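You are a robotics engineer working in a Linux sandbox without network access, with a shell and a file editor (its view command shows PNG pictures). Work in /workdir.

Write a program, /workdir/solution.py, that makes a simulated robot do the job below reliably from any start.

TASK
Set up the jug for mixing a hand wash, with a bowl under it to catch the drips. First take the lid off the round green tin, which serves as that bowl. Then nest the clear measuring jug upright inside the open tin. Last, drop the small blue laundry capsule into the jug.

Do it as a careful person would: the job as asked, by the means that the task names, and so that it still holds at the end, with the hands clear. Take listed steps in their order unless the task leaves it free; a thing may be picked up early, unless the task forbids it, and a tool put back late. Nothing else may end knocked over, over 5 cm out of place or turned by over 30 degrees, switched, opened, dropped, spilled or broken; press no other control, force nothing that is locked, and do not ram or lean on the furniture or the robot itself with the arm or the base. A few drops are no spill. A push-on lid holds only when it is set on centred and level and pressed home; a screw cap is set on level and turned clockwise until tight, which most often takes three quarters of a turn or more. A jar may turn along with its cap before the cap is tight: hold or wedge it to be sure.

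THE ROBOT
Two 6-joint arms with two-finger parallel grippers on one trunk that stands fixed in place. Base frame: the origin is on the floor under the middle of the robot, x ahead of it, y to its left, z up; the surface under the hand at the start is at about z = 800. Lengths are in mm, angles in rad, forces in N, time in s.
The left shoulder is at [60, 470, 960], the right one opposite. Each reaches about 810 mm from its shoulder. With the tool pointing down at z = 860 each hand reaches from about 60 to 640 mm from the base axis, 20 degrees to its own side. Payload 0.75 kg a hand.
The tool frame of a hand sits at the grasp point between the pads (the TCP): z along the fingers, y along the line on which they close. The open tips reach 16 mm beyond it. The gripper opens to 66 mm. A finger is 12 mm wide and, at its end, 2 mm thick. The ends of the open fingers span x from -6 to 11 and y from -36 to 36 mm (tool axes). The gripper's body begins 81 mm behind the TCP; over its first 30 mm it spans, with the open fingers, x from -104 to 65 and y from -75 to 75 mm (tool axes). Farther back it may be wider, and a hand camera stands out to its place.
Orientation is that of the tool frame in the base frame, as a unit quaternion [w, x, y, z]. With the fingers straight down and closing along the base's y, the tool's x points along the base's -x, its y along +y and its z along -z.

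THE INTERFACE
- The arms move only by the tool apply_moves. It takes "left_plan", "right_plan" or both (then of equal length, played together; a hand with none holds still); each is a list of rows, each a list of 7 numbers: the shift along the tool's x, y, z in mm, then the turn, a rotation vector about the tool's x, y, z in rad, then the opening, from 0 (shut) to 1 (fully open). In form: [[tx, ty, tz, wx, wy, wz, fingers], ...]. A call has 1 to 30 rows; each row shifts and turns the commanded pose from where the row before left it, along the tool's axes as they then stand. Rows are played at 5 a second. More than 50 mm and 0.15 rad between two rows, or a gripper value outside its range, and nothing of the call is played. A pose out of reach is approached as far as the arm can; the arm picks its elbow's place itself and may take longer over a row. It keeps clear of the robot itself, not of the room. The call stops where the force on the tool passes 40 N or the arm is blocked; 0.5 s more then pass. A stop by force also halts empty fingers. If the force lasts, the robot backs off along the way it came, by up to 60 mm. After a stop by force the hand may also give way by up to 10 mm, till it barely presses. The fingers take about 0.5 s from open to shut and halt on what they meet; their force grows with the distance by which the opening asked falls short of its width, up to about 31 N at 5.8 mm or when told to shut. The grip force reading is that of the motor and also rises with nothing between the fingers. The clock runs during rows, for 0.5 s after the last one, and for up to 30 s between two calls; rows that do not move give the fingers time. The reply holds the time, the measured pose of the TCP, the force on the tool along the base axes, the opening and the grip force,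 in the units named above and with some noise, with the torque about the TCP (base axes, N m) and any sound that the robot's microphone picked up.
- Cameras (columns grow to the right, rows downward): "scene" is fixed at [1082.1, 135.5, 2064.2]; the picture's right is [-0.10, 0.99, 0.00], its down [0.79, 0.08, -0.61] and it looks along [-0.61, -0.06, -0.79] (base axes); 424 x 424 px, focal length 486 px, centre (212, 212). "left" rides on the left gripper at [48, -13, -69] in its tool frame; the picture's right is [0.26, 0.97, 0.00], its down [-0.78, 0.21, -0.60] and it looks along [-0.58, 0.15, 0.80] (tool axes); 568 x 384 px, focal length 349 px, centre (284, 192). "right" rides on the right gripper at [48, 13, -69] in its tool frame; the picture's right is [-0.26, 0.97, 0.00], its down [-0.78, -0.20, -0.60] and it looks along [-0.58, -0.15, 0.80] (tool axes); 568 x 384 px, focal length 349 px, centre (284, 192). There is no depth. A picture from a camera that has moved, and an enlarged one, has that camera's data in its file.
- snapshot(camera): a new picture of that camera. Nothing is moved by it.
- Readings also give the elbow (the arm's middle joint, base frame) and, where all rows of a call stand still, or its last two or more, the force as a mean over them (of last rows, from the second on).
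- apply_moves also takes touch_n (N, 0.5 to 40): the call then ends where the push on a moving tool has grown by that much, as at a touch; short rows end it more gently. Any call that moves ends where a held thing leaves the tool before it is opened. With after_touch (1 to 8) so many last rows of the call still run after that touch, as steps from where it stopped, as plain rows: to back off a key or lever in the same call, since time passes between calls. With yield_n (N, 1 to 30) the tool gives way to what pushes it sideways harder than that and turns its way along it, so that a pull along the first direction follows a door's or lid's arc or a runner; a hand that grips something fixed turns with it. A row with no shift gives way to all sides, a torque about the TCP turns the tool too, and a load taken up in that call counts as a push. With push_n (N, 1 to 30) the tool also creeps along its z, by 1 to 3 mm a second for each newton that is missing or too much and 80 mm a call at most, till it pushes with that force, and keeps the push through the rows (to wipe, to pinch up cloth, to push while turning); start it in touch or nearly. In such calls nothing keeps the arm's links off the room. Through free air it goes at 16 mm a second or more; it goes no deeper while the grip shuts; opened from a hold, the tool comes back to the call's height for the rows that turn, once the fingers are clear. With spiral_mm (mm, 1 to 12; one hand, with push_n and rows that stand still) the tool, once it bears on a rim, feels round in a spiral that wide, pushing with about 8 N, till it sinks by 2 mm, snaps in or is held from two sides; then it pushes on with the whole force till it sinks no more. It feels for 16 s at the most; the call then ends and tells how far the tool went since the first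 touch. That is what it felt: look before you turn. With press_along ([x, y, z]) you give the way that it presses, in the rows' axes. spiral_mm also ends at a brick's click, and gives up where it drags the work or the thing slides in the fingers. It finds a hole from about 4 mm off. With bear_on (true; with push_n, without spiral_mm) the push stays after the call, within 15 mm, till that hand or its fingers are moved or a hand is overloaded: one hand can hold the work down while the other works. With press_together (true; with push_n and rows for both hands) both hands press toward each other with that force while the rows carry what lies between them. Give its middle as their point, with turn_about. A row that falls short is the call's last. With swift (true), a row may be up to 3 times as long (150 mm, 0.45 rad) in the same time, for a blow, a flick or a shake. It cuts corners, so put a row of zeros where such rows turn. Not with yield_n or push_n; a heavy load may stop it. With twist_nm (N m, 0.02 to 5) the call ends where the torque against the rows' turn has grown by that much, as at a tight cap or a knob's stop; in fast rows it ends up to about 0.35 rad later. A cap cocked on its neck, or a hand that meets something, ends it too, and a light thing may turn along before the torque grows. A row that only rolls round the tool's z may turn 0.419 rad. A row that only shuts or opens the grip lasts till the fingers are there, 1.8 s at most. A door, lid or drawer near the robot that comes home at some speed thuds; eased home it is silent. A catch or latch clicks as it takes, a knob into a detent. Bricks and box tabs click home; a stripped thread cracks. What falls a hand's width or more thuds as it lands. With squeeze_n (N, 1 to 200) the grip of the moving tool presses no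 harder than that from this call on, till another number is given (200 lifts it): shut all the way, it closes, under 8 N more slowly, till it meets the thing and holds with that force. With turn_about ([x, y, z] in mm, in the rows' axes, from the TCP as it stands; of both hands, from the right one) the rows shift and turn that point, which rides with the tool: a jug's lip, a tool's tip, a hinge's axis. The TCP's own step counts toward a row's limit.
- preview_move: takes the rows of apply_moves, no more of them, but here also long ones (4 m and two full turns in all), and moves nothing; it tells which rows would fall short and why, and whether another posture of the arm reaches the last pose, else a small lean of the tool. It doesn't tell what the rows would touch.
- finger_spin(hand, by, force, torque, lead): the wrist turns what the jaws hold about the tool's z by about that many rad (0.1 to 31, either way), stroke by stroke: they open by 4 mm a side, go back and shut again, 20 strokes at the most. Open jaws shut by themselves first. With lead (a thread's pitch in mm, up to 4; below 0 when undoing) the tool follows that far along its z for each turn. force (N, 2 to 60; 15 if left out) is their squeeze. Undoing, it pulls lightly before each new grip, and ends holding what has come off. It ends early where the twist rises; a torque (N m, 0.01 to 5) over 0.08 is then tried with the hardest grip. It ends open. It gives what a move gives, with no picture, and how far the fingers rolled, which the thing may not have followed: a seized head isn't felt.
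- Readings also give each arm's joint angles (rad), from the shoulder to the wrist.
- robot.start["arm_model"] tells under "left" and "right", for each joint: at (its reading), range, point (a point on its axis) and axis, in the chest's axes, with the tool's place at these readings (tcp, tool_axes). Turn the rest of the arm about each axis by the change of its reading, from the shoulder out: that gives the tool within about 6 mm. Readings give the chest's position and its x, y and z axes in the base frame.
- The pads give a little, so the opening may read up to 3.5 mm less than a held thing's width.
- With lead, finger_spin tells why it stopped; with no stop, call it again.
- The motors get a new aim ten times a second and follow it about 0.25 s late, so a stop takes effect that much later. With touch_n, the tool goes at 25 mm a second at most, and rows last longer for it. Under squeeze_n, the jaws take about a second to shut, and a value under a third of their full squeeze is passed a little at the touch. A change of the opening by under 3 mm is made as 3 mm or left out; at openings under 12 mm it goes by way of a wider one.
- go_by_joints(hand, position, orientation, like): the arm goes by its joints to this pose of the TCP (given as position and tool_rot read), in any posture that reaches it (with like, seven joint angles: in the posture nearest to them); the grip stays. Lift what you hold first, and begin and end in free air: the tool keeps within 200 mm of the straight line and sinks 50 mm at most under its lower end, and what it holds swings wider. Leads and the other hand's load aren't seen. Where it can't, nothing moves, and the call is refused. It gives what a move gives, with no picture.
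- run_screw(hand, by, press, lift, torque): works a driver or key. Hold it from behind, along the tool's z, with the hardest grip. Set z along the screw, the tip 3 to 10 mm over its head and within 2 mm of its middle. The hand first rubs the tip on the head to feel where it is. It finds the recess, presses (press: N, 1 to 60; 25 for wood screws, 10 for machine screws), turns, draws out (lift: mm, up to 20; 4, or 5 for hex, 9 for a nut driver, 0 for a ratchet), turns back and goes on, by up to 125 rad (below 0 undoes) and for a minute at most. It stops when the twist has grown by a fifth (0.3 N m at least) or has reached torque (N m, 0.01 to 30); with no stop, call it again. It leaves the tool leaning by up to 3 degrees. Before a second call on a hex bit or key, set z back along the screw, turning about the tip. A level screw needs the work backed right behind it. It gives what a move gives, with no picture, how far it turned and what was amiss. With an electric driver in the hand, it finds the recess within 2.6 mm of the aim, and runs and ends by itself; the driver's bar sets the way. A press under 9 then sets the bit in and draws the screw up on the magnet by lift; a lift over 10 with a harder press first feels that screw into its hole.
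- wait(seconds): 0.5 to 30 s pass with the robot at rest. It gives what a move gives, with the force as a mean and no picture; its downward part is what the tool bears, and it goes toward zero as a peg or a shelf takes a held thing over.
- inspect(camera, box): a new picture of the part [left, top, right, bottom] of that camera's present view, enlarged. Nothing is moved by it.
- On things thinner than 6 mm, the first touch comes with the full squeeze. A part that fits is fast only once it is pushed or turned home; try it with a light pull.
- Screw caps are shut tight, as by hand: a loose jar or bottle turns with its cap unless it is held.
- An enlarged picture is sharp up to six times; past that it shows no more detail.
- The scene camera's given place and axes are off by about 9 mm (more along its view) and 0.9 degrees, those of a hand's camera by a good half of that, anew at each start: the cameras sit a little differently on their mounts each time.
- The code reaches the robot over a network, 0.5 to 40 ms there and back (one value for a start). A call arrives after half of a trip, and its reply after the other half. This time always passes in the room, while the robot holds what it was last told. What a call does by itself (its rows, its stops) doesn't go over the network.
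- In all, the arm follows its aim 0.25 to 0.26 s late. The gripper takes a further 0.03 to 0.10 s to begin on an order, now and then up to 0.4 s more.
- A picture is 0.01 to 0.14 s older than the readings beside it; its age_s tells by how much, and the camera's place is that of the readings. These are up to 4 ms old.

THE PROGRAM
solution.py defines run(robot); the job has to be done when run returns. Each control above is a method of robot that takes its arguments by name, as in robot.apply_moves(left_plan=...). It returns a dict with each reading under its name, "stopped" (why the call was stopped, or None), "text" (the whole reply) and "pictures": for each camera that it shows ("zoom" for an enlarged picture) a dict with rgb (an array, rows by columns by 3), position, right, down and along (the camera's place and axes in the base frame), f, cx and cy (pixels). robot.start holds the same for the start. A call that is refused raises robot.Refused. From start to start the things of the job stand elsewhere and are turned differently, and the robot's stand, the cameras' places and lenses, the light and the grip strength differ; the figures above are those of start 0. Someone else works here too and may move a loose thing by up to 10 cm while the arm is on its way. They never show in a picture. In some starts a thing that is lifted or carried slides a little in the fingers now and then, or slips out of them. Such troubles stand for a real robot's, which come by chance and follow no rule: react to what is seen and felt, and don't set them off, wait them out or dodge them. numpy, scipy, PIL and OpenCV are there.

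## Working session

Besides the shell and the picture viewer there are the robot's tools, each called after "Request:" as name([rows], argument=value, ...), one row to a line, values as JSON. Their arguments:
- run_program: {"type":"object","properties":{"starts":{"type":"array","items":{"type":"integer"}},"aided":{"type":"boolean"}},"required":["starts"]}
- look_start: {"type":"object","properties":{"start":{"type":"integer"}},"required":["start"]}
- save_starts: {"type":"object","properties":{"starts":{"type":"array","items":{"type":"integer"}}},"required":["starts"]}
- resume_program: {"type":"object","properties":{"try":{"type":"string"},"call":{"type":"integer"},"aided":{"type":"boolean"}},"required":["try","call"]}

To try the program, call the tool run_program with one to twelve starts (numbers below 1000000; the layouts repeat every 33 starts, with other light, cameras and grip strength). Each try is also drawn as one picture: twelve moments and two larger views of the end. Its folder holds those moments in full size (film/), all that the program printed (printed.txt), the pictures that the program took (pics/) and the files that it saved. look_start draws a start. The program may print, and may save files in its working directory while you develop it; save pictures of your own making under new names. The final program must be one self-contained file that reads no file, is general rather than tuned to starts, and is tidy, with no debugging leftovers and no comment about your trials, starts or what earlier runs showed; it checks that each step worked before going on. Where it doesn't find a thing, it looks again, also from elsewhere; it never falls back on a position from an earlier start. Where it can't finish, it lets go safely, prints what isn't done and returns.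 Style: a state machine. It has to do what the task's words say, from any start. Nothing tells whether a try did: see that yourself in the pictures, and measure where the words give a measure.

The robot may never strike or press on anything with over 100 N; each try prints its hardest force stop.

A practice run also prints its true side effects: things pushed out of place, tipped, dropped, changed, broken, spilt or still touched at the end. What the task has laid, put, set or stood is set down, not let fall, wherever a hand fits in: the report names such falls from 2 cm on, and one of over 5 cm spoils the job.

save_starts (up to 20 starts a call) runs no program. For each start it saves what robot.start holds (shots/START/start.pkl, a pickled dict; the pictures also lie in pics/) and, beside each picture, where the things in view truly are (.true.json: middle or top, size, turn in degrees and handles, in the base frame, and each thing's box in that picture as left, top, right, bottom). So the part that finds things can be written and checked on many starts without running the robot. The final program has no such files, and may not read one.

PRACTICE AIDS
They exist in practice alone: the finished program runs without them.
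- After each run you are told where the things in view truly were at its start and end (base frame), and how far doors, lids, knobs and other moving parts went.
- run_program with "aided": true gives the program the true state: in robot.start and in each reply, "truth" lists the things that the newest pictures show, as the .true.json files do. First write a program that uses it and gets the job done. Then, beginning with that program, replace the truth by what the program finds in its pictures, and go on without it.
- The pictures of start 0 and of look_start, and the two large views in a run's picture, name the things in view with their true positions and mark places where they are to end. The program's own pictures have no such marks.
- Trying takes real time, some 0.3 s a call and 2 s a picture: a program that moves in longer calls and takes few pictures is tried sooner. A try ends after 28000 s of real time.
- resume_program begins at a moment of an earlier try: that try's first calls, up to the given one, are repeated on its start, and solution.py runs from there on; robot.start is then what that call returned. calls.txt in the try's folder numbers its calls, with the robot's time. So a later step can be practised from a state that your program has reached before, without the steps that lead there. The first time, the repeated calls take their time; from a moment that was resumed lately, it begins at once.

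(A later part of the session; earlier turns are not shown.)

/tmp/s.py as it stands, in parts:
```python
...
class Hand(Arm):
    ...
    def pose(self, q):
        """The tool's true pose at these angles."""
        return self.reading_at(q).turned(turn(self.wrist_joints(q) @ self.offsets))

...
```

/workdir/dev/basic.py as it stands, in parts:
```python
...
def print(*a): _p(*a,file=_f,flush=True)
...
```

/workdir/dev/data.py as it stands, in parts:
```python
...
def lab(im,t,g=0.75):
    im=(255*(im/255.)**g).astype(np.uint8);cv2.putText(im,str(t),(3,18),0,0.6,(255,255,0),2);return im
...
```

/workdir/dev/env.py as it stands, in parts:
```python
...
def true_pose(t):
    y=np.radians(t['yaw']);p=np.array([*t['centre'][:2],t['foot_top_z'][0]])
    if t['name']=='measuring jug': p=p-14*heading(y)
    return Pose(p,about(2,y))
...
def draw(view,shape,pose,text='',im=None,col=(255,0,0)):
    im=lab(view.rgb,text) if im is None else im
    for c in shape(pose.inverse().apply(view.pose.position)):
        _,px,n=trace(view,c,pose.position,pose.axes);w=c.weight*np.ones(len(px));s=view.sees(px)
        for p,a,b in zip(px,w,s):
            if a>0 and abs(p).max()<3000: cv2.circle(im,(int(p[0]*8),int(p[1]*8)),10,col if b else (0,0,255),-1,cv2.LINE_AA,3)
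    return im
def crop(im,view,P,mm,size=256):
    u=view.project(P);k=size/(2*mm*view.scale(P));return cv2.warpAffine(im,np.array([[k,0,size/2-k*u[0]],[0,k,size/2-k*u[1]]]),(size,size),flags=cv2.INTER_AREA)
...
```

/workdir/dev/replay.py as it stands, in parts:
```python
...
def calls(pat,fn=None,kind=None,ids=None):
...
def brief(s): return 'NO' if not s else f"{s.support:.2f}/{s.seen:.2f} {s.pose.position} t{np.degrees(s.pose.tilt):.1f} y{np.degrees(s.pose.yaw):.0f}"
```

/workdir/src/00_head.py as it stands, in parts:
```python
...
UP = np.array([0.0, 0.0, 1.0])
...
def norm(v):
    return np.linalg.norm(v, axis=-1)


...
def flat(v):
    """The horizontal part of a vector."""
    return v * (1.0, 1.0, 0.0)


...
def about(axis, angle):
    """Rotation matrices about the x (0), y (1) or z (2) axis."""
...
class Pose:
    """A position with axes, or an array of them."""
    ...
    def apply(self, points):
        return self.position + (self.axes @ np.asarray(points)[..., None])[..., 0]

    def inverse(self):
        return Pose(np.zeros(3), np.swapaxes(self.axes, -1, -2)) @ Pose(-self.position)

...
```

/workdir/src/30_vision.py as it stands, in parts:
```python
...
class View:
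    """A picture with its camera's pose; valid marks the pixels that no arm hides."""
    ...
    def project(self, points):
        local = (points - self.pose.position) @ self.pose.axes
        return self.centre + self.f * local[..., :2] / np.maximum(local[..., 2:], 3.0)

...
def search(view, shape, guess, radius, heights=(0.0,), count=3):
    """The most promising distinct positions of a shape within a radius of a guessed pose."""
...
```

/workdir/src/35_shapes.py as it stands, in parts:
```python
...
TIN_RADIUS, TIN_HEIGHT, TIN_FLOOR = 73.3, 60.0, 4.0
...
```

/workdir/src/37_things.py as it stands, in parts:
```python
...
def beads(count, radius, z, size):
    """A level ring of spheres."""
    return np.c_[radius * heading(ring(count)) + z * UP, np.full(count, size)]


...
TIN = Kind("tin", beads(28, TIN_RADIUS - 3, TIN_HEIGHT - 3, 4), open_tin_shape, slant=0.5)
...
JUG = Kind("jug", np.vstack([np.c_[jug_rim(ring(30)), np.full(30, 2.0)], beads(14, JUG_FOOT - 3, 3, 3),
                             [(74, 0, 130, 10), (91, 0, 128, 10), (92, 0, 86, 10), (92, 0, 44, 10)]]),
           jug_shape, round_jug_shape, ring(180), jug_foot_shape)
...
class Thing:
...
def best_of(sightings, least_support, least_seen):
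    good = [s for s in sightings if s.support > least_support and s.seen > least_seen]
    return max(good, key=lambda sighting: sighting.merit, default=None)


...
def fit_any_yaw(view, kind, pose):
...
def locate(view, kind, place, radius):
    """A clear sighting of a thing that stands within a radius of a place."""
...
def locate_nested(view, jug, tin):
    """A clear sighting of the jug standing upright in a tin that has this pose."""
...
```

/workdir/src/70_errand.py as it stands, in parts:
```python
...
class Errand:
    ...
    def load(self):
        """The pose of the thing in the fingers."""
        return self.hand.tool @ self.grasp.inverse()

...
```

View /workdir/v/a.png

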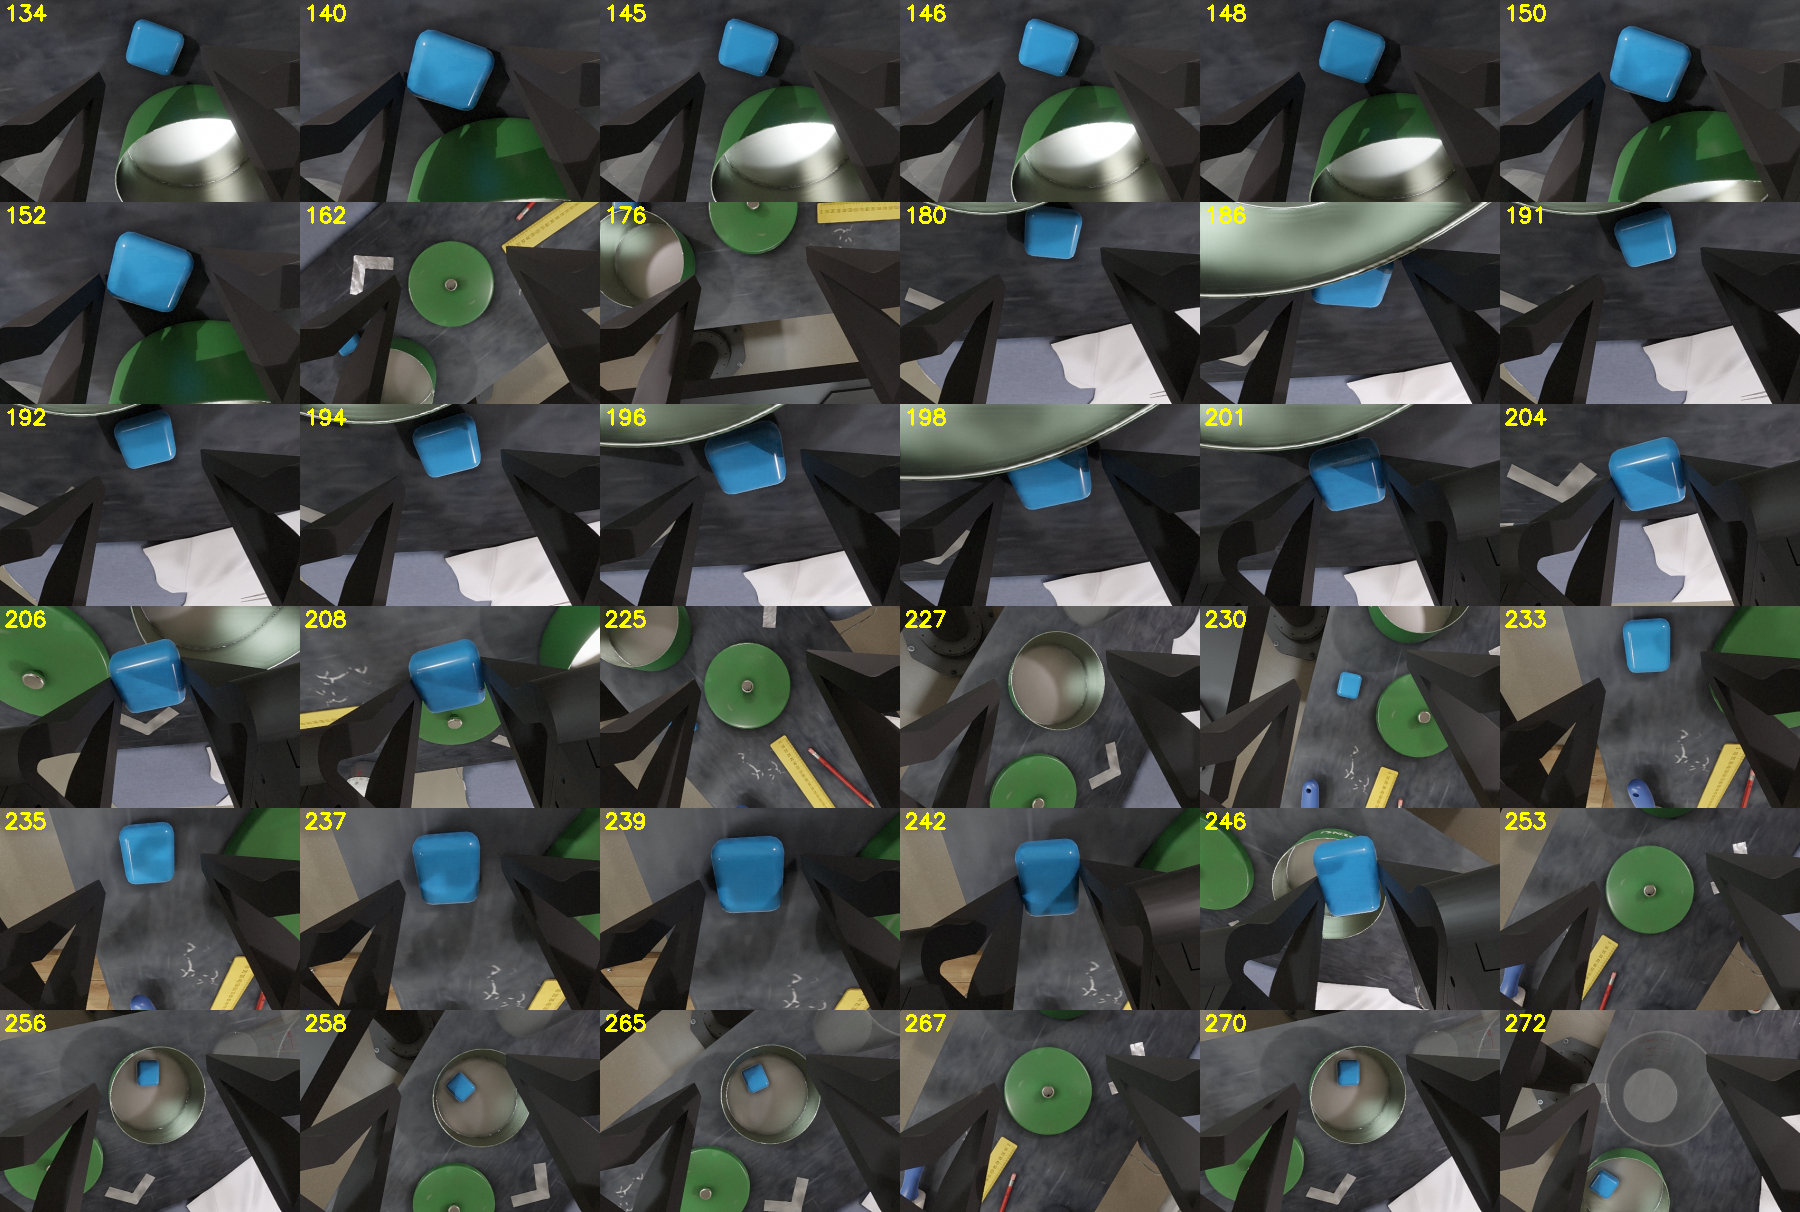

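```bash
cd /workdir; cat dev/t_nested.py dev/replay.py dev/env.py; cat runs/044_start414/pics/227_right.json
```

```text
from replay import *
import sys
ims=[]
def locate_nested(view,tin,shape=jug_top_shape):
    ticks=np.arange(-22,23,2.)
    shifts=np.stack(grid(ticks,ticks,(0.,3.,6.)),-1); shifts=shifts[norm(shifts)<23]
    poses=[tin@Pose(TIN_FLOOR*UP,about(2,y)) for y in JUG.yaws]
    return fit(view,shape,best_guess(view,shape,poses,shifts,1),[10,10,2,.02,.02,.3])
A=[];seen={}
for id,v,fn,a,e in calls(sys.argv[1],'locate','tin'):
    J=true_pose(e['truth']['measuring jug']);T=true_pose(e['truth']['mending tin'])
    key=(id.split(':')[0],*(v.pose.position//25),*(J.position//20))
    if key in seen: continue
    seen[key]=1
    s=fn(v,*a)
    if not s: print(id,'no tin'); continue
    n=locate_nested(v,s.pose); d=J.position-T.position
    if norm(d)<40:
        print(id,'%.2f'%s.support,'| %.2f/%.2f'%(n.support,n.seen),n.pose.position-s.pose.position-d,'dyaw %.0f'%np.degrees(wrap(n.pose.yaw-J.yaw)),'tilt %.1f %.1f'%(np.degrees(s.pose.tilt),np.degrees(n.pose.tilt)))
        ims.append((n.support,crop(lab(v.rgb,''),v,n.pose.position+90*UP,120,460),crop(draw(v,jug_top_shape,n.pose),v,n.pose.position+90*UP,120,460)))
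    else: A.append(n.support)
print('absent',np.sort(A)[-5:]*100)
ims.sort(key=lambda x:x[0])
cv2.imwrite('/workdir/v/a.png',np.hstack([np.vstack(x[1:]) for x in ims[:6:2]])[...,::-1])
from env import *
KN={('lid',1):TIPPED_LID,('jug',1):TIPPED_JUG,('lid',0):LID,('lid',46):SEATED_LID,('tin',0):TIN,('jug',0):JUG,('capsule',0):CAPSULES[0]}
def calls(pat,fn=None,kind=None,ids=None):
    for run in sorted(glob.glob('/workdir/runs/'+pat)):
        want={}
        for f in sorted(glob.glob(run+'/dbg/[0-9]*.pk')):
            i=int(f[-6:-3]);n,name,vp,valid,args,vn=pickle.load(open(f,'rb'))
            if (fn and name!=fn) or (kind and args[0][1]!=kind) or (ids and i not in ids): continue
            a=[Thing(KN[z[1],int(z[2])],Pose(z[3],z[4])) if z[0]=='T' else KN[z[1],int(z[2])] if z[0]=='K' else Pose(z[1],z[2]) if z[0]=='P' else z[1] for z in args]
            want.setdefault(vn,[]).append((i,name,vp,valid,a))
        if not want: continue
        with open(run+'/log.pk','rb') as f:
            while want:
                e=pickle.load(f)
                for i,name,vp,valid,a in want.pop(e['n'],[]):
                    p=dict(list(e['reply']['pictures'].values())[0]);p['rgb']=cv2.imdecode(p['rgb'],1)
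                    v=View(p,Pose(*vp));v.valid=cv2.imdecode(valid,0)
                    yield os.path.basename(run)+':%d'%i,v,globals()[name],a,e
def brief(s): return 'NO' if not s else f"{s.support:.2f}/{s.seen:.2f} {s.pose.position} t{np.degrees(s.pose.tilt):.1f} y{np.degrees(s.pose.yaw):.0f}"
import sys,glob,pickle,json,time,os
sys.path.insert(0,'/workdir/dev')
from data import *
for _f in sorted(glob.glob('/workdir/src/*.py')): exec(compile(open(_f).read(),_f,'exec'))
np.set_printoptions(precision=1,suppress=True,linewidth=200)
def tool_of(state,h):
    q=state[h+'_tool_rot'];return Pose(np.array(state[h+'_position']),Rotation.from_quat(q[1:]+q[:1]).as_matrix())
def true_pose(t):
    y=np.radians(t['yaw']);p=np.array([*t['centre'][:2],t['foot_top_z'][0]])
    if t['name']=='measuring jug': p=p-14*heading(y)
    return Pose(p,about(2,y))
def items(pat):
    for run in sorted(glob.glob('/workdir/runs/'+pat)):
        for e in entries(run):
            if e['name'] in('snapshot','inspect'):
                e['run']=os.path.basename(run);e['cam']=e['args']['camera'];e['pic']=list(e['reply']['pictures'].values())[0]
                e['shut']='lid' not in e['truth'] or e['truth']['lid']['foot_top_z'][0]>830 and e['truth']['lid']['foot_top_z'][0]<850
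                yield e
def draw(view,shape,pose,text='',im=None,col=(255,0,0)):
    im=lab(view.rgb,text) if im is None else im
    for c in shape(pose.inverse().apply(view.pose.position)):
        _,px,n=trace(view,c,pose.position,pose.axes);w=c.weight*np.ones(len(px));s=view.sees(px)
        for p,a,b in zip(px,w,s):
            if a>0 and abs(p).max()<3000: cv2.circle(im,(int(p[0]*8),int(p[1]*8)),10,col if b else (0,0,255),-1,cv2.LINE_AA,3)
    return im
def crop(im,view,P,mm,size=256):
    u=view.project(P);k=size/(2*mm*view.scale(P));return cv2.warpAffine(im,np.array([[k,0,size/2-k*u[0]],[0,k,size/2-k*u[1]]]),(size,size),flags=cv2.INTER_AREA)
class _R: pass
def hands_of(start):
    r=_R();r.start=start;link=Link(r);return link,{s:Hand(link,s) for s in SIDES}
def hviews(pat):
    """entries with calibrated hand views"""
    for run in sorted(glob.glob('/workdir/runs/'+pat)):
        link,H=hands_of(next(entries(run))['reply'])
        for e in items(os.path.basename(run)):
            link.readings=e['state']
            if e['cam']=='scene': e['view']=View(e['pic'])
            else:
                h=e['hand']=H[e['cam']]
                link.picture=lambda c:e['pic']
                if e['tag']=='fingers': assert h.calibrate()
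                e['view']=h.look()
            e['H']=H
            yield e
def shade(im,view):
    im=im.copy();c,_=cv2.findContours(1-view.valid,cv2.RETR_LIST,cv2.CHAIN_APPROX_NONE);cv2.drawContours(im,c,-1,(0,120,255),1);return im
def shot(s):
    st=pickle.load(open(f'/workdir/shots/{s}/start.pkl','rb'));tr={}
    for f in glob.glob(f'/workdir/shots/{s}/pics/*.true.json'):
        t=json.load(open(f));tr.update({t['name']:t for t in (t if isinstance(t,list) else t['things'])})
    return st,{n:true_pose(t) for n,t in tr.items() if 'yaw' in t}
def show(p):
    if not p: return '      ---      '
    T=p.thing.pose@p.grasp;q=p.hand.solve(T)
    return f"{p.hand.side[0]} c{p.cost:4.1f} l{np.arcsin(-T.axes[2,0]):5.2f} az{np.degrees(bearing(p.grasp.position)):4.0f} q5 {q[5]:4.1f}"
{"position": [357.6, -210.2, 1102.1], "right": [0.8439, 0.4759, 0.2477], "down": [0.4892, -0.8721, 0.0086], "along": [0.2201, 0.114, -0.9688], "f": 348.9, "cx": 284.0, "cy": 192.0, "age_s": 0.035}
```

```bash
cd /workdir/dev && ls ../runs | sed 's/_.*//' | uniq -c | tr '\n' ' '; echo; ls -d ../runs/*/dbg | wc -l; cat t_debug.py | head -80; cat > t_n2.py <<'EOF'
from replay import *
def pic(run,n):
    f=glob.glob(f'/workdir/runs/{run}/pics/{n:03d}_*.png')[0]
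    p=json.load(open(f[:-3]+'json'));p['rgb']=cv2.imread(f)[...,::-1].copy();return View(p)
if __name__=='__main__':
    v=pic('044_start414',227)
    s=locate(v,TIN,np.array([419,-146,800.]),60);print(brief(s))
    n=locate_nested(v,Thing(JUG,Pose(np.array([389,21,800.]),about(2,np.radians(-155)))),s.pose);print(brief(n))
    if n: cv2.imwrite('/workdir/v/a.png',np.hstack([crop(lab(v.rgb,''),v,n.pose.position+90*UP,100,500),crop(draw(v,jug_top_shape,n.pose),v,n.pose.position+90*UP,100,500)])[...,::-1])
EOF
python3 t_n2.py
```

```text
      6 009       2 012       4 013       1 014       4 015      10 016       3 017      10 018      12 019      10 020      12 021      10 022      12 023      12 024      12 025      12 026       1 027      12 028      12 029       4 030       1 031       1 032       6 033      11 034      10 035       1 036       3 037       8 038      12 039      11 040       1 041      10 042       2 043      11 044 
148


# ---- dev instrumentation
_plain_run = run
def run(robot):
    import sys,os,time,pickle,traceback; sys.path.insert(0,'/workdir/dev'); from wrap import Logged
    np.set_printoptions(precision=1,suppress=True,linewidth=200)
    G=globals(); r=Logged(robot); os.makedirs('dbg',exist_ok=True); cnt=[0]
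    NAMES={'lid':'lid','tin':'mending tin','jug':'measuring jug','capsule':'laundry capsule'}
    def truth(kind):
        t=r.truth.get(NAMES[kind.name]) or (r.truth.get('mending tin') if kind.name=='lid' else None)
        if not t or 'yaw' not in t: return None
        if kind.tilts: return np.array(t['centre'])
        p=np.array([*t['centre'][:2],t['foot_top_z'][0]+(46 if t['name']!=NAMES[kind.name] else 0)])
        return p-14*heading(np.radians(t['yaw'])) if kind.name=='jug' else p
    last={}
    b0=G['best_of']
    def best(ss,*a): ss=list(ss); last["s"]=ss; return b0(ss,*a)
    G['best_of']=best
    def spy(name,getkind):
        f=G[name]
        def g(view,*a,**k):
            t=time.process_time(); last['s']=[]; s=f(view,*a,**k); view=view[-1] if isinstance(view,list) else view; kind=getkind(a); x=s or max(last['s'],key=lambda s:s.merit,default=None); cnt[0]+=1
            im=(255*(view.rgb/255.)**0.75).astype(np.uint8); T=truth(kind)
            if x:
                for c in (kind.held_shape if name=='track_held' else jug_top_shape if name=='locate_nested' else kind.shape)(x.pose.inverse().apply(view.pose.position)):
                    px=trace(view,c,x.pose.position,x.pose.axes)[1]
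                    for p,w,b in zip(px,c.weight*np.ones(len(px)),view.sees(px,c.edge.clear)):
                        if w>0 and b: cv2.circle(im,(int(p[0]*8),int(p[1]*8)),12,(255,0,0) if s else (255,0,255),-1,cv2.LINE_AA,3)
            msg=f"{name} {kind.name}{int(kind.foot)+bool(kind.tilts)} "+(f"{'ok' if s else 'NO'} {x.support:.2f}/{x.seen:.2f}" if x else 'NONE')
            cv2.putText(im,f"{cnt[0]} {msg}",(3,18),0,0.6,(255,255,0),2); cv2.imwrite(f'dbg/{cnt[0]:03d}.jpg',im[...,::-1])
            pickle.dump((r.n,name,(view.pose.position,view.pose.axes),cv2.imencode('.png',view.valid)[1],[(('T',z.kind.name,z.kind.foot+bool(z.kind.tilts),z.pose.position,z.pose.axes) if isinstance(z,Thing) else ('K',z.name,z.foot+bool(z.tilts)) if isinstance(z,Kind) else ('P',z.position,z.axes) if isinstance(z,Pose) else ('V',z)) for z in a],getattr(view,'n',0)),open(f'dbg/{cnt[0]:03d}.pk','wb'))
            r.say(f' #{cnt[0]}',msg,*((x.pose.position,'tilt %.1f yaw %.0f'%(np.degrees(x.pose.tilt),np.degrees(x.pose.yaw)),*(('err',(x.pose.apply((14,0,72) if kind.name=='jug' else (0,0,17)) if kind.tilts else x.pose.position)-T) if T is not None else ())) if x else ()),'%.1fs'%(time.process_time()-t))
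            return s
        G[name]=g
    for n in ('locate','track','track_held','locate_nested','locate_tipped','track_level'):
        if n in G: spy(n,lambda a:getattr(a[0],'kind',a[0]))
    def after(cls,name,fn,before=None):
        f=getattr(cls,name)
        def g(self,*a,**k):
            if before: before(self,*a,**k)
            x=f(self,*a,**k)
            if fn: fn(self,x,*a,**k)
            return x
        setattr(cls,name,g)
    after(Hand,'look',lambda s,v:setattr(v,'n',r.n))
    after(Hand,'calibrate',lambda s,x:r.say('calib',s.side,x,s.mount.position-s.given_mount.position))
    after(Hand,'move',lambda s,x,p,*a:r.say('  move',s.side[0],p.position,'miss',s.tool.position-p.position,'F',s.force,'gap',s.gap,'str',int(s.stretch(s.angles))))
    after(Hand,'push',lambda s,x,d:r.say('  push',d[2].round(1),s.tool.position,'F',s.force))
    after(Hand,'grip',lambda s,x,*a,**k:r.say('  grip',a[0],s.gap,s.tool.position))
    after(Bench,'fly',lambda s,x,h,p,*a:r.say('  fly',h.side[0],p.position,'miss',h.tool.position-p.position,'q',h.angles))
    def plan(s,p,a):
        T=p.thing.pose@p.grasp; r.say('PLAN',a.__name__,p.thing.kind.name,p.hand.side,'cost %.1f lean %.2f az %.0f'%(p.cost,np.arcsin(-T.axes[2,0]),np.degrees(bearing(p.grasp.position))),'goal',p.goal.position,'q',p.hand.solve(T),'offs',np.degrees(p.hand.offsets))
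    after(Job,'carry_out',None,plan)
    def fp(s,x):
        cv2.imwrite(f'dbg/map{r.n:03d}.png',cv2.resize(np.dstack([x[0]*0,x[0]*160,x[1]*255]).astype(np.uint8)[::-1,::-1],None,fx=5,fy=5,interpolation=0))
    after(Bench,'floor_plan',fp)
    for st in State:
        if st is not State.END: after(Job,st.name.lower(),None,lambda s,n=st.name:r.say('STATE',n,'t=%.0f'%r.state['clock']))
    G['print']=lambda *a:(r.say('PRINT',*a),__import__('builtins').print(*a))
    if 'dev_hook' in G: dev_hook(r,after)
    try: _plain_run(r)
    except Exception: r.say(traceback.format_exc()); print("CRASH",traceback.format_exc()[-200:])
    r.say('END t=%.0f'%r.state['clock'],'MB',__import__('resource').getrusage(0).ru_maxrss//1024,'cpu %.0f'%time.process_time())
NOTraceback (most recent call last):
  File "/workdir/dev/t_n2.py", line 8, in <module>
    n=locate_nested(v,Thing(JUG,Pose(np.array([389,21,800.]),about(2,np.radians(-155)))),s.pose);print(brief(n))
                                                                                         ^^^^^^
AttributeError: 'NoneType' object has no attribute 'pose'
```

View /workdir/v/a.png

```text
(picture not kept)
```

```bash
cd /workdir/dev && cat > t_n2.py <<'EOF'
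from replay import *
def pic(run,n):
    f=glob.glob(f'/workdir/runs/{run}/pics/{n:03d}_*.png')[0]
    p=json.load(open(f[:-3]+'json'));p['rgb']=cv2.imread(f)[...,::-1].copy();return View(p)
def tin_in(v,place):
    ss=[fit_any_yaw(v,TIN,p) for p in search(v,TIN.shape,Pose(place),90,(-9,-1,7,15,23))]
    return best_of(ss,0.5,0.2)
if __name__=='__main__':
  ims=[]
  for k in (70,117,164,227,256,270):
    v=pic('044_start414',k)
    s=tin_in(v,np.array([419,-146,800.]));print(k,brief(s))
    if not s: continue
    eye=s.pose.inverse().apply(v.pose.position);print('   eye in tin',eye,'slant %.2f'%np.arctan2(norm(flat(eye)),eye[2]))
    n=locate_nested(v,Thing(JUG,Pose(np.array([389,21,800.]),about(2,np.radians(-155)))),s.pose);print('   nested',brief(n))
    if n: ims+=[crop(lab(v.rgb,''),v,n.pose.position+90*UP,100,500),crop(draw(v,jug_top_shape,n.pose),v,n.pose.position+90*UP,100,500)];print(s.pose.inverse().apply(n.pose.position))
  if ims: cv2.imwrite('/workdir/v/b.png',np.hstack(ims)[...,::-1]);print('written')
EOF
python3 t_n2.py
```

```text
70 0.80/1.00 [ 409.8 -141.5  778.7] t2.6 y-0
   eye in tin [-69.8 -69.9 320.9] slant 0.30
   nested NO
117 0.79/1.00 [ 409.9 -146.8  778.2] t2.6 y-0
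   eye in tin [-71.4 -64.4 318.7] slant 0.29
   nested NO
164 0.77/1.00 [ 427.2 -163.6  776.1] t1.7 y0
   eye in tin [-74.8 -57.8 325.4] slant 0.28
   nested NO
227 0.79/1.00 [ 411.  -136.7  779. ] t2.8 y0
   eye in tin [-68.9 -71.8 320.5] slant 0.30
   nested NO
256 0.79/1.00 [ 409.8 -146.9  778.3] t2.7 y0
   eye in tin [-71.  -64.5 318.9] slant 0.29
   nested NO
270 0.80/1.00 [ 409.9 -146.5  778.5] t2.6 y-0
   eye in tin [-69.7 -64.5 318.9] slant 0.29
   nested NO
```

```bash
cd /workdir/dev && cat > t_n3.py <<'EOF'
from t_n2 import *
import env
env.best_of=lambda ss,a,b:max(ss,key=lambda s:s.merit,default=None)
ims=[]
for k in (70,117,164,227,256,270):
    v=pic('044_start414',k)
    s=tin_in(v,np.array([419,-146,800.]))
    out=[]
    for y in (-175,-155,-135,-60,30,110):
        n=env.locate_nested(v,Thing(JUG,Pose(np.array([389,21,800.]),about(2,np.radians(y)))),s.pose);out.append('%.2f/%.2f'%(n.support,n.seen))
        if k==227 and y==-155: ims+=[crop(lab(v.rgb,''),v,n.pose.position+90*UP,100,500),crop(draw(v,jug_top_shape,n.pose),v,n.pose.position+90*UP,100,500)];print(s.pose.inverse().apply(n.pose.position))
    print(k,out)
cv2.imwrite('/workdir/v/b.png',np.hstack(ims)[...,::-1])
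EOF
python3 t_n3.py
```

```text
70 ['0.51/1.00', '0.50/1.00', '0.42/0.99', '0.35/1.00', '0.23/1.00', '0.32/1.00']
117 ['0.25/1.00', '0.39/1.00', '0.50/0.99', '0.24/1.00', '0.22/1.00', '0.23/1.00']
164 ['0.48/1.00', '0.26/0.99', '0.40/1.00', '0.25/0.99', '0.25/1.00', '0.30/1.00']
[-26.5 -37.4 -10.7]
227 ['0.29/1.00', '0.39/1.00', '0.39/0.97', '0.38/0.97', '0.38/0.97', '0.40/1.00']
256 ['0.24/1.00', '0.22/1.00', '0.27/1.00', '0.22/1.00', '0.25/1.00', '0.27/1.00']
270 ['0.29/1.00', '0.50/0.99', '0.23/1.00', '0.24/1.00', '0.21/1.00', '0.24/1.00']
```

View /workdir/v/b.png

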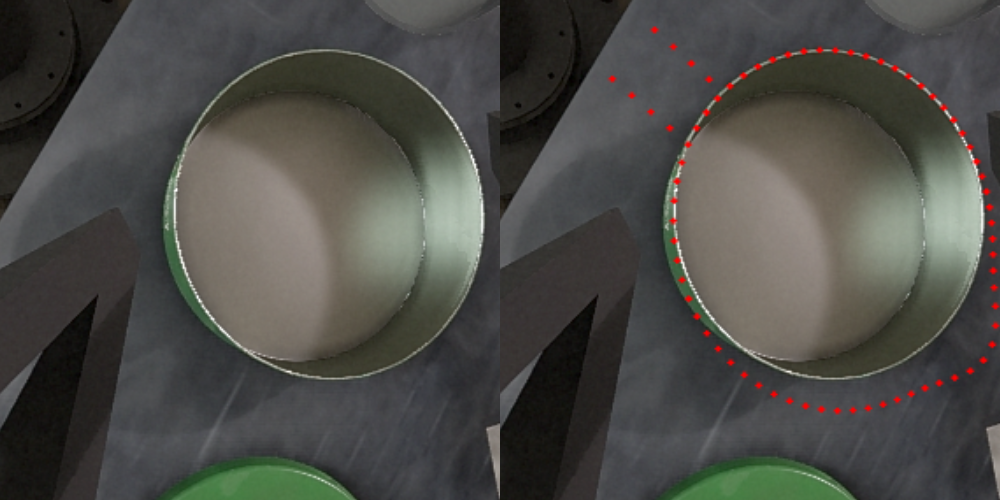

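```bash
cd /workdir/dev && cat > t_n4.py <<'EOF'
from replay import *
import env
from multiprocessing import Pool
env.best_of=lambda ss,a,b:max(ss,key=lambda s:s.merit,default=None)
def masked(view,tin):
    view=copy(view);view.valid=view.valid.copy()
    rim=view.project(tin.apply(beads(40,TIN_RADIUS,TIN_HEIGHT,0)[:,:3]))
    cv2.polylines(view.valid,[rim.round().astype(np.int32)],True,0,7)
    return view
def work(run):
    out=[]
    try:
      for id,v,fn,a,e in calls(run,'locate_nested'):
        if len(a)!=2 or not isinstance(a[0],Thing) or 'measuring jug' not in e['truth'] or 'yaw' not in e['truth']['measuring jug']: continue
        J=true_pose(e['truth']['measuring jug']);T=true_pose(e['truth']['mending tin']);d=J.position-T.position
        r=[id,norm(d)<40 and abs(d[2]-4)<2,d,a[0].position]
        for vv in (v,masked(v,a[1])):
            n=env.locate_nested(vv,*a);r+=[n.support,n.seen,a[1].inverse().apply(n.pose.position)]
        out.append(r)
    except Exception as x: print(run,repr(x))
    return out
if __name__=='__main__':
    runs=[os.path.basename(r[:-4]) for r in sorted(glob.glob('/workdir/runs/*/dbg')) if os.path.exists(r[:-4]+'/log.pk')]
    with Pool(3) as p: R=sum(p.map(work,runs,1),[])
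    pickle.dump(R,open('/tmp/n4.pk','wb'));print(len(R))
EOF
nproc; time python3 t_n4.py; cat ../runs/*/out.txt | grep "locate tin0 ok" | python3 -c "
import sys,re,numpy as np
z=[float(re.search(r'\[\s*\S+\s+\S+\s+([\d.]+)',l).group(1)) for l in sys.stdin]
print(len(z),np.percentile(z,[0,.5,2,10,50,90,98,100]))"; for k in lid0 lid46 jug0; do cat ../runs/*/out.txt | grep "locate $k ok" | python3 -c "
import sys,re,numpy as np
z=[float(re.search(r'\[\s*\S+\s+\S+\s+([\d.]+)',l).group(1)) for l in sys.stdin]
print('$k',len(z),np.percentile(z,[0,.5,2,10,50,90,98,100]))"; done
```

```text
2
573
638 [786.7    788.3185 790.974  792.97   797.4    804.03   809.178  812.4   ]
lid0 642 [790.7   791.741 792.7   797.7   801.7   807.39  812.018 815.3  ]
lid46 148 [834.7   834.847 838.558 842.67  848.15  855.3   859.912 861.4  ]
jug0 499 [784.2   784.647 789.464 795.08  800.9   809.7   819.104 821.3  ]
real	6m20.158s
user	12m8.771s
sys	0m2.803s
```

```bash
cd /workdir/dev && python3 - <<'EOF'
import pickle,numpy as np
np.set_printoptions(precision=2,suppress=True,linewidth=200)
R=pickle.load(open('/tmp/n4.pk','rb'))
T=[r for r in R if r[1]];F=[r for r in R if not r[1]]
print(len(T),len(F))
for name,i in (('plain',4),('masked',7)):
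    print(name,'true support',np.sort([r[i] for r in T])[:12],'seen',np.sort([r[i+1] for r in T])[:8])
    print('   true off',np.sort([np.hypot(*r[i+2][:2]) for r in T])[-8:],'z',np.percentile([r[i+2][2] for r in T],[0,1,50,99,100]))
    print('   false support',np.sort([r[i] for r in F])[-12:])
print('true prior z',np.sort([r[3][2] for r in T])[[0,1,2,3,4,5,6,-2,-1]])
print('true real off',np.sort([np.hypot(*r[2][:2]) for r in T])[-8:])
for r in T:
    if r[3][2]<803 or r[7]<.62: print(r)
for r in F:
    if r[3][2]>801: print('F',r)
EOF
```

```text
263 310
plain true support [0.64 0.65 0.66 0.68 0.7  0.73 0.73 0.73 0.74 0.74 0.74 0.74] seen [0.33 0.4  0.43 0.43 0.44 0.44 0.44 0.46]
   true off [10.1  10.32 10.41 12.16 12.33 12.68 14.79 15.36] z [ 4.56  5.21  7.34  8.55 10.71]
   false support [0.3  0.3  0.31 0.32 0.32 0.34 0.34 0.36 0.37 0.39 0.43 0.72]
masked true support [0.62 0.64 0.66 0.68 0.7  0.7  0.71 0.71 0.73 0.74 0.74 0.74] seen [0.32 0.4  0.4  0.42 0.42 0.43 0.44 0.44]
   true off [10.34 10.37 10.53 11.78 12.05 12.7  14.54 15.34] z [4.22 5.03 7.34 8.36 9.36]
   false support [0.28 0.28 0.29 0.29 0.3  0.3  0.3  0.31 0.31 0.32 0.39 0.44]
true prior z [788.08 793.27 798.79 800.64 800.78 801.13 801.16 816.21 816.86]
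true real off [ 9.39  9.39  9.81 11.81 12.32 13.01 14.78 14.98]
['015_start16:83', np.True_, array([1.07, 3.73, 4.  ]), array([ 423.73, -132.41,  793.27]), 0.8721698629572374, 0.75, array([1.98, 4.77, 7.07]), 0.8682123711440688, 0.7222222222222222, array([2.04, 4.85, 7.02])]
['016_start104:53', np.True_, array([1.12, 0.  , 4.  ]), array([374.62,  46.12, 801.69]), 0.9378349493012639, 0.7361111111111112, array([1.43, 0.62, 7.37]), 0.9350813653006242, 0.6666666666666666, array([1.53, 0.45, 7.36])]
['016_start110:55', np.True_, array([0.69, 0.33, 4.  ]), array([369.68,  28.39, 802.88]), 0.8785883274715112, 0.9583333333333334, array([ 0.7 , -0.54,  7.78]), 0.8740622215324498, 0.9305555555555556, array([ 0.58, -0.48,  7.77])]
['016_start119:58', np.True_, array([ 0.73, -2.02,  4.  ]), array([354.76, -93.5 , 801.32]), 0.8598515793591187, 0.6944444444444444, array([ 0.39, -2.2 ,  7.28]), 0.8675744520783634, 0.6388888888888888, array([ 0.41, -2.13,  7.3 ])]
['018_start138:76', np.True_, array([ -2.17, -11.61,   4.  ]), array([ 313.74, -191.96,  802.46]), 0.9158310773972345, 0.9583333333333334, array([ -2.71, -12.39,   7.74]), 0.907119142110263, 0.9305555555555556, array([ -2.7 , -12.41,   7.75])]
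['018_start144:53', np.True_, array([ 1.78, -4.05,  4.  ]), array([375.45, -82.23, 798.79]), 0.7391473444939111, 1.0, array([ 1.57, -4.55,  7.56]), 0.7351236620356539, 0.9583333333333334, array([ 1.8 , -4.56,  7.46])]
['019_start160:55', np.True_, array([ 0.15, -0.64,  4.  ]), array([368.87, -82.77, 801.54]), 0.9226573740449214, 0.5833333333333334, array([ 0.25, -1.19,  7.29]), 0.922152236397003, 0.5694444444444444, array([ 0.29, -1.26,  7.31])]
['019_start161:53', np.True_, array([ 3.74, -1.67,  4.  ]), array([ 373.15, -212.73,  800.78]), 0.85295791057796, 0.8194444444444444, array([ 4.09, -1.71,  6.93]), 0.8527545027185224, 0.7916666666666666, array([ 4.06, -1.72,  6.87])]
['022_start193:63', np.True_, array([1.03, 2.53, 4.  ]), array([371.13, -83.12, 801.2 ]), 0.9353417591183573, 0.6805555555555556, array([2.  , 1.14, 6.96]), 0.9237998556507957, 0.6527777777777778, array([1.75, 1.14, 7.  ])]
['023_start170:111', np.True_, array([-0.38, -4.48,  4.  ]), array([373.96,  41.19, 800.64]), 0.9367208187785221, 0.7222222222222222, array([ 0.43, -4.79,  7.4 ]), 0.9375126369201207, 0.6666666666666666, array([ 0.34, -4.34,  7.32])]
['023_start173:111', np.True_, array([ 5.38, -3.48,  4.  ]), array([ 380.44, -300.48,  802.89]), 0.9132816988022731, 0.7361111111111112, array([ 6.66, -1.98,  7.16]), 0.9134654246877355, 0.7222222222222222, array([ 6.61, -1.88,  7.18])]
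['023_start176:93', np.True_, array([ 2.76, -2.44,  4.  ]), array([366.65,  22.11, 801.16]), 0.896338162289328, 0.7777777777777778, array([ 0.89, -3.81,  8.21]), 0.8879215429479965, 0.75, array([ 1.19, -4.09,  8.3 ])]
['023_start178:100', np.True_, array([1.33, 1.69, 4.  ]), array([ 375.91, -277.88,  802.76]), 0.7422656899822402, 0.5833333333333334, array([2.35, 1.25, 6.37]), 0.7392481844105238, 0.5694444444444444, array([2.06, 1.12, 6.57])]
['025_start225:57', np.True_, array([3.93, 1.27, 4.  ]), array([ 407.71, -121.75,  801.92]), 0.8903714024346161, 0.8194444444444444, array([3.61, 0.23, 7.66]), 0.8890871303021689, 0.7916666666666666, array([3.5 , 0.32, 7.65])]
['025_start226:54', np.True_, array([1.09, 0.61, 4.  ]), array([372.82, -79.83, 801.13]), 0.9724076674950892, 0.5, array([ 1.95, -0.6 ,  7.35]), 0.9751423744881467, 0.4722222222222222, array([ 1.89, -0.27,  7.29])]
['028_start306:69', np.True_, array([-1.53,  2.11,  4.  ]), array([370.27,  11.08, 802.27]), 0.9144787310808756, 0.9722222222222222, array([-1.24,  1.44,  7.44]), 0.9089320110833795, 0.9305555555555556, array([-1.19,  1.25,  7.48])]
['042_start360:68', np.True_, array([-3.69,  2.67,  4.  ]), array([448.13, -80.52, 805.35]), 0.6629641945766079, 0.4861111111111111, array([-2.79,  3.39,  7.  ]), 0.6155206748492341, 0.4722222222222222, array([-2.17,  3.36,  7.14])]
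['042_start360:81', np.True_, array([-6.54,  1.14,  4.  ]), array([432.1 , -83.18, 788.08]), 0.798001486726788, 0.4861111111111111, array([-6.29,  1.35,  7.14]), 0.7878444225736748, 0.4583333333333333, array([-5.89,  1.31,  7.21])]
F ['016_start113:66', np.False_, array([-18.97,  -1.38, -44.  ]), array([350.35,  12.66, 802.33]), 0.1738610441775135, 0.8194444444444444, array([-18.34,  10.64,   7.5 ]), 0.16720367545950343, 0.7916666666666666, array([-17.99,  11.25,   7.56])]
F ['016_start113:88', np.False_, array([-18.97,  -1.38, -44.  ]), array([350.35,  12.66, 802.33]), 0.2584378506379192, 0.4027777777777778, array([24.15, 16.36, 10.7 ]), 0.27680126203187966, 0.375, array([29.54,  4.75, 10.62])]
F ['016_start113:108', np.False_, array([-18.97,  -1.38, -44.  ]), array([350.35,  12.66, 802.33]), 0.22489847310207653, 0.6388888888888888, array([-10.81,   3.26,   7.1 ]), 0.23152643356382777, 0.5972222222222222, array([ 5.93, -7.45,  9.04])]
F ['022_start165:32', np.False_, array([ -6.31, -18.92, -25.  ]), array([ 369.18, -322.8 ,  925.76]), 0.16685951239643285, 0.8055555555555556, array([-19.13, -15.34,   7.96]), 0.14996471226043118, 0.7222222222222222, array([-17.81, -16.83,   7.64])]
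F ['022_start167:42', np.False_, array([-13.9 ,  61.29,  60.  ]), array([ 352.21, -133.48,  932.24]), 0.26714665079096356, 0.7222222222222222, array([-23.06,   1.24,   1.75]), 0.26066853531400186, 0.6944444444444444, array([-22.15,  -2.24,   5.03])]
F ['022_start173:32', np.False_, array([-36.79, 302.57, -49.  ]), array([ 361.85, -246.21,  929.3 ]), 0.16527813388563115, 0.9722222222222222, array([  7.49, -22.41,   3.71]), 0.14306195536093683, 0.8194444444444444, array([ 12.34, -17.52,   7.01])]
F ['022_start173:78', np.False_, array([-36.79, 302.57, -49.  ]), array([ 475.85, -455.17,  835.31]), 0.7162693338269579, 0.8472222222222222, array([-33.  , -16.28, -11.63]), 0.12823997034104326, 0.9305555555555556, array([32.91, 13.64,  9.8 ])]
F ['022_start173:105', np.False_, array([-36.79, 302.57, -49.  ]), array([475.06, 595.05, 872.25]), 0.2388893849017997, 0.6111111111111112, array([-21.07, -10.25,   7.22]), 0.1833954342514774, 0.6944444444444444, array([  4.79, -15.91,   1.32])]
F ['022_start173:235', np.False_, array([ -2.69, 288.79,   0.  ]), array([ 322.78, -121.18,  801.94]), 0.24041032953777872, 0.3472222222222222, array([20.24,  8.06,  6.25]), 0.2954444233899119, 0.4583333333333333, array([1.04, 2.12, 3.93])]
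F ['022_start178:32', np.False_, array([  9.48, 309.38, -49.  ]), array([ 361.92, -204.57,  933.78]), 0.24891734083140682, 0.7916666666666666, array([-20.16,  -2.25,   0.72]), 0.1298485084003817, 0.7361111111111112, array([-2.41, 12.55,  7.85])]
F ['022_start178:52', np.False_, array([  9.48, 309.38, -49.  ]), array([402.24, -35.31, 856.55]), 0.2250419270124681, 0.6805555555555556, array([-18.64,  -0.5 ,   4.87]), 0.16690010927179386, 0.7083333333333334, array([-26.67, -11.1 ,   4.43])]
F ['022_start178:64', np.False_, array([  9.48, 309.38, -49.  ]), array([403.59, -33.99, 856.4 ]), 0.18216374591819307, 0.6666666666666666, array([-26.27,  -0.79,   6.37]), 0.14502355663836627, 0.6666666666666666, array([-27.45,  -5.75,   3.73])]
F ['022_start182:32', np.False_, array([-108.17,  286.19,  -63.  ]), array([ 358.63, -230.9 ,  935.4 ]), 0.23666516061973727, 0.4583333333333333, array([15.86, 13.72,  5.96]), 0.2494246870260087, 0.375, array([24.66, 12.88, 10.55])]
F ['022_start182:57', np.False_, array([-108.03,  284.98,  -62.  ]), array([263.25, -96.8 , 855.41]), 0.18977442322531787, 0.8472222222222222, array([-0.25, -7.96, 10.85]), 0.14871732587533945, 0.7916666666666666, array([ 9.66, 10.97,  4.34])]
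F ['022_start182:74', np.False_, array([-108.03,  284.98,  -62.  ]), array([264.86, -97.2 , 858.38]), 0.17136570726685185, 0.8472222222222222, array([-13.35,  -4.64,  14.32]), 0.15683566515947026, 0.6944444444444444, array([7.03, 7.72, 7.24])]
F ['022_start182:85', np.False_, array([-106.21,  362.69,  -68.  ]), array([ 271.77, -108.28,  865.88]), 0.18530441146485394, 0.625, array([15.15,  4.39,  9.5 ]), 0.17904960040898643, 0.5972222222222222, array([15.8 ,  3.3 ,  9.63])]
F ['022_start182:100', np.False_, array([-106.21,  362.69,  -68.  ]), array([277.89, -20.13, 855.19]), 0.2057419479755211, 0.9166666666666666, array([-18.11, -17.74,   4.71]), 0.15047929404279053, 0.7777777777777778, array([-6.22, 23.72,  6.6 ])]
F ['022_start184:32', np.False_, array([-16.  , 221.24, -49.  ]), array([ 359.7, -158.9,  931.7]), 0.2520420068636495, 0.7777777777777778, array([-15.71,  14.06,   9.34]), 0.24580473974960185, 0.75, array([-16.47,  13.7 ,   9.72])]
F ['022_start194:32', np.False_, array([-6.02, 64.27, 60.  ]), array([ 361.09, -157.22,  925.84]), 0.19080593506378088, 0.75, array([-9.16, 14.98,  4.86]), 0.21584713480480056, 0.6666666666666666, array([-6.92,  5.69,  5.6 ])]
F ['022_start197:32', np.False_, array([-87.03, 257.98, -19.  ]), array([ 317.21, -213.66,  929.03]), 0.16906375061639892, 0.8611111111111112, array([-7.96,  1.94,  6.45]), 0.15898906700080734, 0.8194444444444444, array([-7.47, -0.16,  4.6 ])]
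F ['023_start166:33', np.False_, array([-166.13,  209.42,  -49.  ]), array([432.11, -97.36, 923.05]), 0.1827444488792309, 0.625, array([-12.12, -26.62,   7.  ]), 0.11941280068501599, 0.5555555555555556, array([-17.37, -26.94,   5.48])]
F ['023_start166:67', np.False_, array([-178.57,    3.79,  -49.  ]), array([ 316.49,   10.77, 1010.55]), 0.30162827838335715, 0.3611111111111111, array([21.61, 16.15, 10.29]), 0.1875000552076464, 0.3611111111111111, array([13.63, -8.15,  7.47])]
F ['023_start166:96', np.False_, array([-178.57,    3.79,  -49.  ]), array([ 199.7 , -119.48,  848.19]), 0.23179263585815943, 0.4722222222222222, array([-19.42,  27.49,   3.79]), 0.23116458496549727, 0.4444444444444444, array([-19.28,  27.4 ,   3.83])]
F ['023_start166:130', np.False_, array([-141.69,   16.79,  -52.  ]), array([178.65, -85.13, 878.44]), 0.21554627502325227, 0.5, array([ -7.55, -16.24,   2.76]), 0.22649315172498155, 0.4027777777777778, array([-10.08, -17.89,   8.34])]
F ['023_start169:32', np.False_, array([ 58.52, 244.38, -49.  ]), array([317.26,  -4.85, 929.76]), 0.18744141080262128, 0.7361111111111112, array([30.16,  1.19,  8.18]), 0.19427285133008035, 0.6944444444444444, array([30.9 ,  0.86,  8.3 ])]
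F ['023_start170:42', np.False_, array([ -3.31, -15.08, -43.  ]), array([376.68,  70.05, 928.1 ]), 0.2625932609195693, 0.7083333333333334, array([  8.74, -23.6 ,   9.38]), 0.24953455120893564, 0.7083333333333334, array([  9.43, -22.11,   9.9 ])]
F ['023_start171:32', np.False_, array([ 55.67, 299.77, -49.  ]), array([308.22, -71.19, 929.64]), 0.19125035806798424, 0.8333333333333334, array([-16.75, -15.85,   2.44]), 0.14252130148324513, 0.6111111111111112, array([8.27, 8.36, 6.53])]
F ['023_start172:43', np.False_, array([-13.26, -12.33, -45.  ]), array([322.94,  13.21, 929.94]), 0.42675683716339946, 0.9583333333333334, array([-31.77, -39.54,   5.09]), 0.4444132614540497, 0.8472222222222222, array([-31.47, -39.28,   6.34])]
F ['023_start173:43', np.False_, array([ 97.36, 241.15, -49.  ]), array([ 374.97, -241.52,  932.3 ]), 0.14249728747596166, 0.4583333333333333, array([27.76,  6.89,  6.33]), 0.19513855236972022, 0.5138888888888888, array([25.26,  4.26,  7.86])]
F ['023_start174:45', np.False_, array([ 76.07, 208.27, -49.  ]), array([399.94,  83.38, 918.87]), 0.22288913741896207, 0.8611111111111112, array([22.7 , -1.24,  3.16]), 0.2356235839677204, 0.8333333333333334, array([21.56, -1.47,  2.84])]
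F ['023_start175:33', np.False_, array([182.86, 294.54, -49.  ]), array([349.62, -52.17, 925.93]), 0.36245965497091415, 0.4722222222222222, array([26.34, 30.9 , 11.56]), 0.23213784938904988, 0.4305555555555556, array([19.78, 27.26,  9.65])]
F ['023_start175:60', np.False_, array([182.86, 294.54, -49.  ]), array([349.62, -52.17, 925.93]), 0.2521592588118083, 0.7222222222222222, array([-18.76,   4.01,  11.32]), 0.23250655138880036, 0.6805555555555556, array([-16.46,   4.94,   9.83])]
F ['023_start175:87', np.False_, array([182.86, 294.54, -49.  ]), array([349.62, -52.17, 925.93]), 0.12657186978835905, 0.7222222222222222, array([-9.09, 10.86,  8.31]), 0.20156059249831448, 0.6111111111111112, array([-18.36,   1.26,   9.61])]
F ['023_start175:114', np.False_, array([182.86, 294.54, -49.  ]), array([349.62, -52.17, 925.93]), 0.22079274903432938, 0.6527777777777778, array([-21.66,  -0.54,  12.9 ]), 0.11401178930995887, 0.625, array([-0.02, 22.83, 11.89])]
F ['023_start178:32', np.False_, array([ 27.48, 246.38, -49.  ]), array([ 356.33, -205.84,  932.25]), 0.22289368390153724, 0.8333333333333334, array([-17.46,   2.2 ,   1.28]), 0.21920282552932818, 0.8055555555555556, array([-18.44,   2.62,   1.49])]
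F ['023_start182:32', np.False_, array([-48.01, 214.49, -49.  ]), array([ 348.45, -234.17,  936.21]), 0.1854859740332974, 0.5138888888888888, array([16.83, 26.81,  8.91]), 0.12325865818567064, 0.4166666666666667, array([24.35, -8.05,  6.93])]
F ['023_start182:65', np.False_, array([-99.21, 288.69, -22.  ]), array([ 318.54, -207.95,  852.  ]), 0.18912582214847204, 0.8611111111111112, array([-3.34, -6.97, 11.88]), 0.1634562201000994, 0.7916666666666666, array([ 0.29, -5.54,  9.9 ])]
F ['023_start197:32', np.False_, array([-55.03, 265.02, -54.  ]), array([ 315.55, -216.71,  931.86]), 0.12748422929289357, 0.8055555555555556, array([21.8 , -4.54,  4.7 ]), 0.07732456270198267, 0.7222222222222222, array([31.33, -3.02,  4.7 ])]
F ['024_start222:45', np.False_, array([-32.77, 283.67,   0.  ]), array([387.34,  32.45, 802.78]), 0.12806207312666287, 0.6666666666666666, array([-12.48, -21.94,   6.01]), 0.09838261609347133, 0.625, array([-11.24, -21.98,   4.74])]
F ['033_start156:46', np.False_, array([-20.58, 269.13,   0.  ]), array([386.55,  33.48, 803.37]), 0.1800898814362833, 0.75, array([ -6.15, -20.23,   6.01]), 0.16734130218940105, 0.7083333333333334, array([ -3.7 , -19.26,   3.71])]
F ['033_start232:81', np.False_, array([-106.01,  271.49,    0.  ]), array([341.71, 121.11, 803.01]), 0.340525709963874, 0.8611111111111112, array([-37.95, -41.17,  -3.78]), 0.15111211743060898, 0.5555555555555556, array([ -8.88, -21.63,   3.89])]
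F ['038_start216:33', np.False_, array([ 16.47, 353.36,   0.  ]), array([460.64, 120.11, 900.69]), 0.19695258169150676, 0.6388888888888888, array([-20.03,  -4.08,   5.57]), 0.17016940985787807, 0.3194444444444444, array([ 3.71, 22.78, 10.22])]
F ['042_start310:33', np.False_, array([  7.54, 157.14, -55.  ]), array([315.98,  -2.44, 900.7 ]), 0.16637197039335597, 0.8194444444444444, array([-27.24,  -2.25,   7.28]), 0.1426363127303014, 0.7638888888888888, array([-21.86,  -5.58,   5.17])]
```

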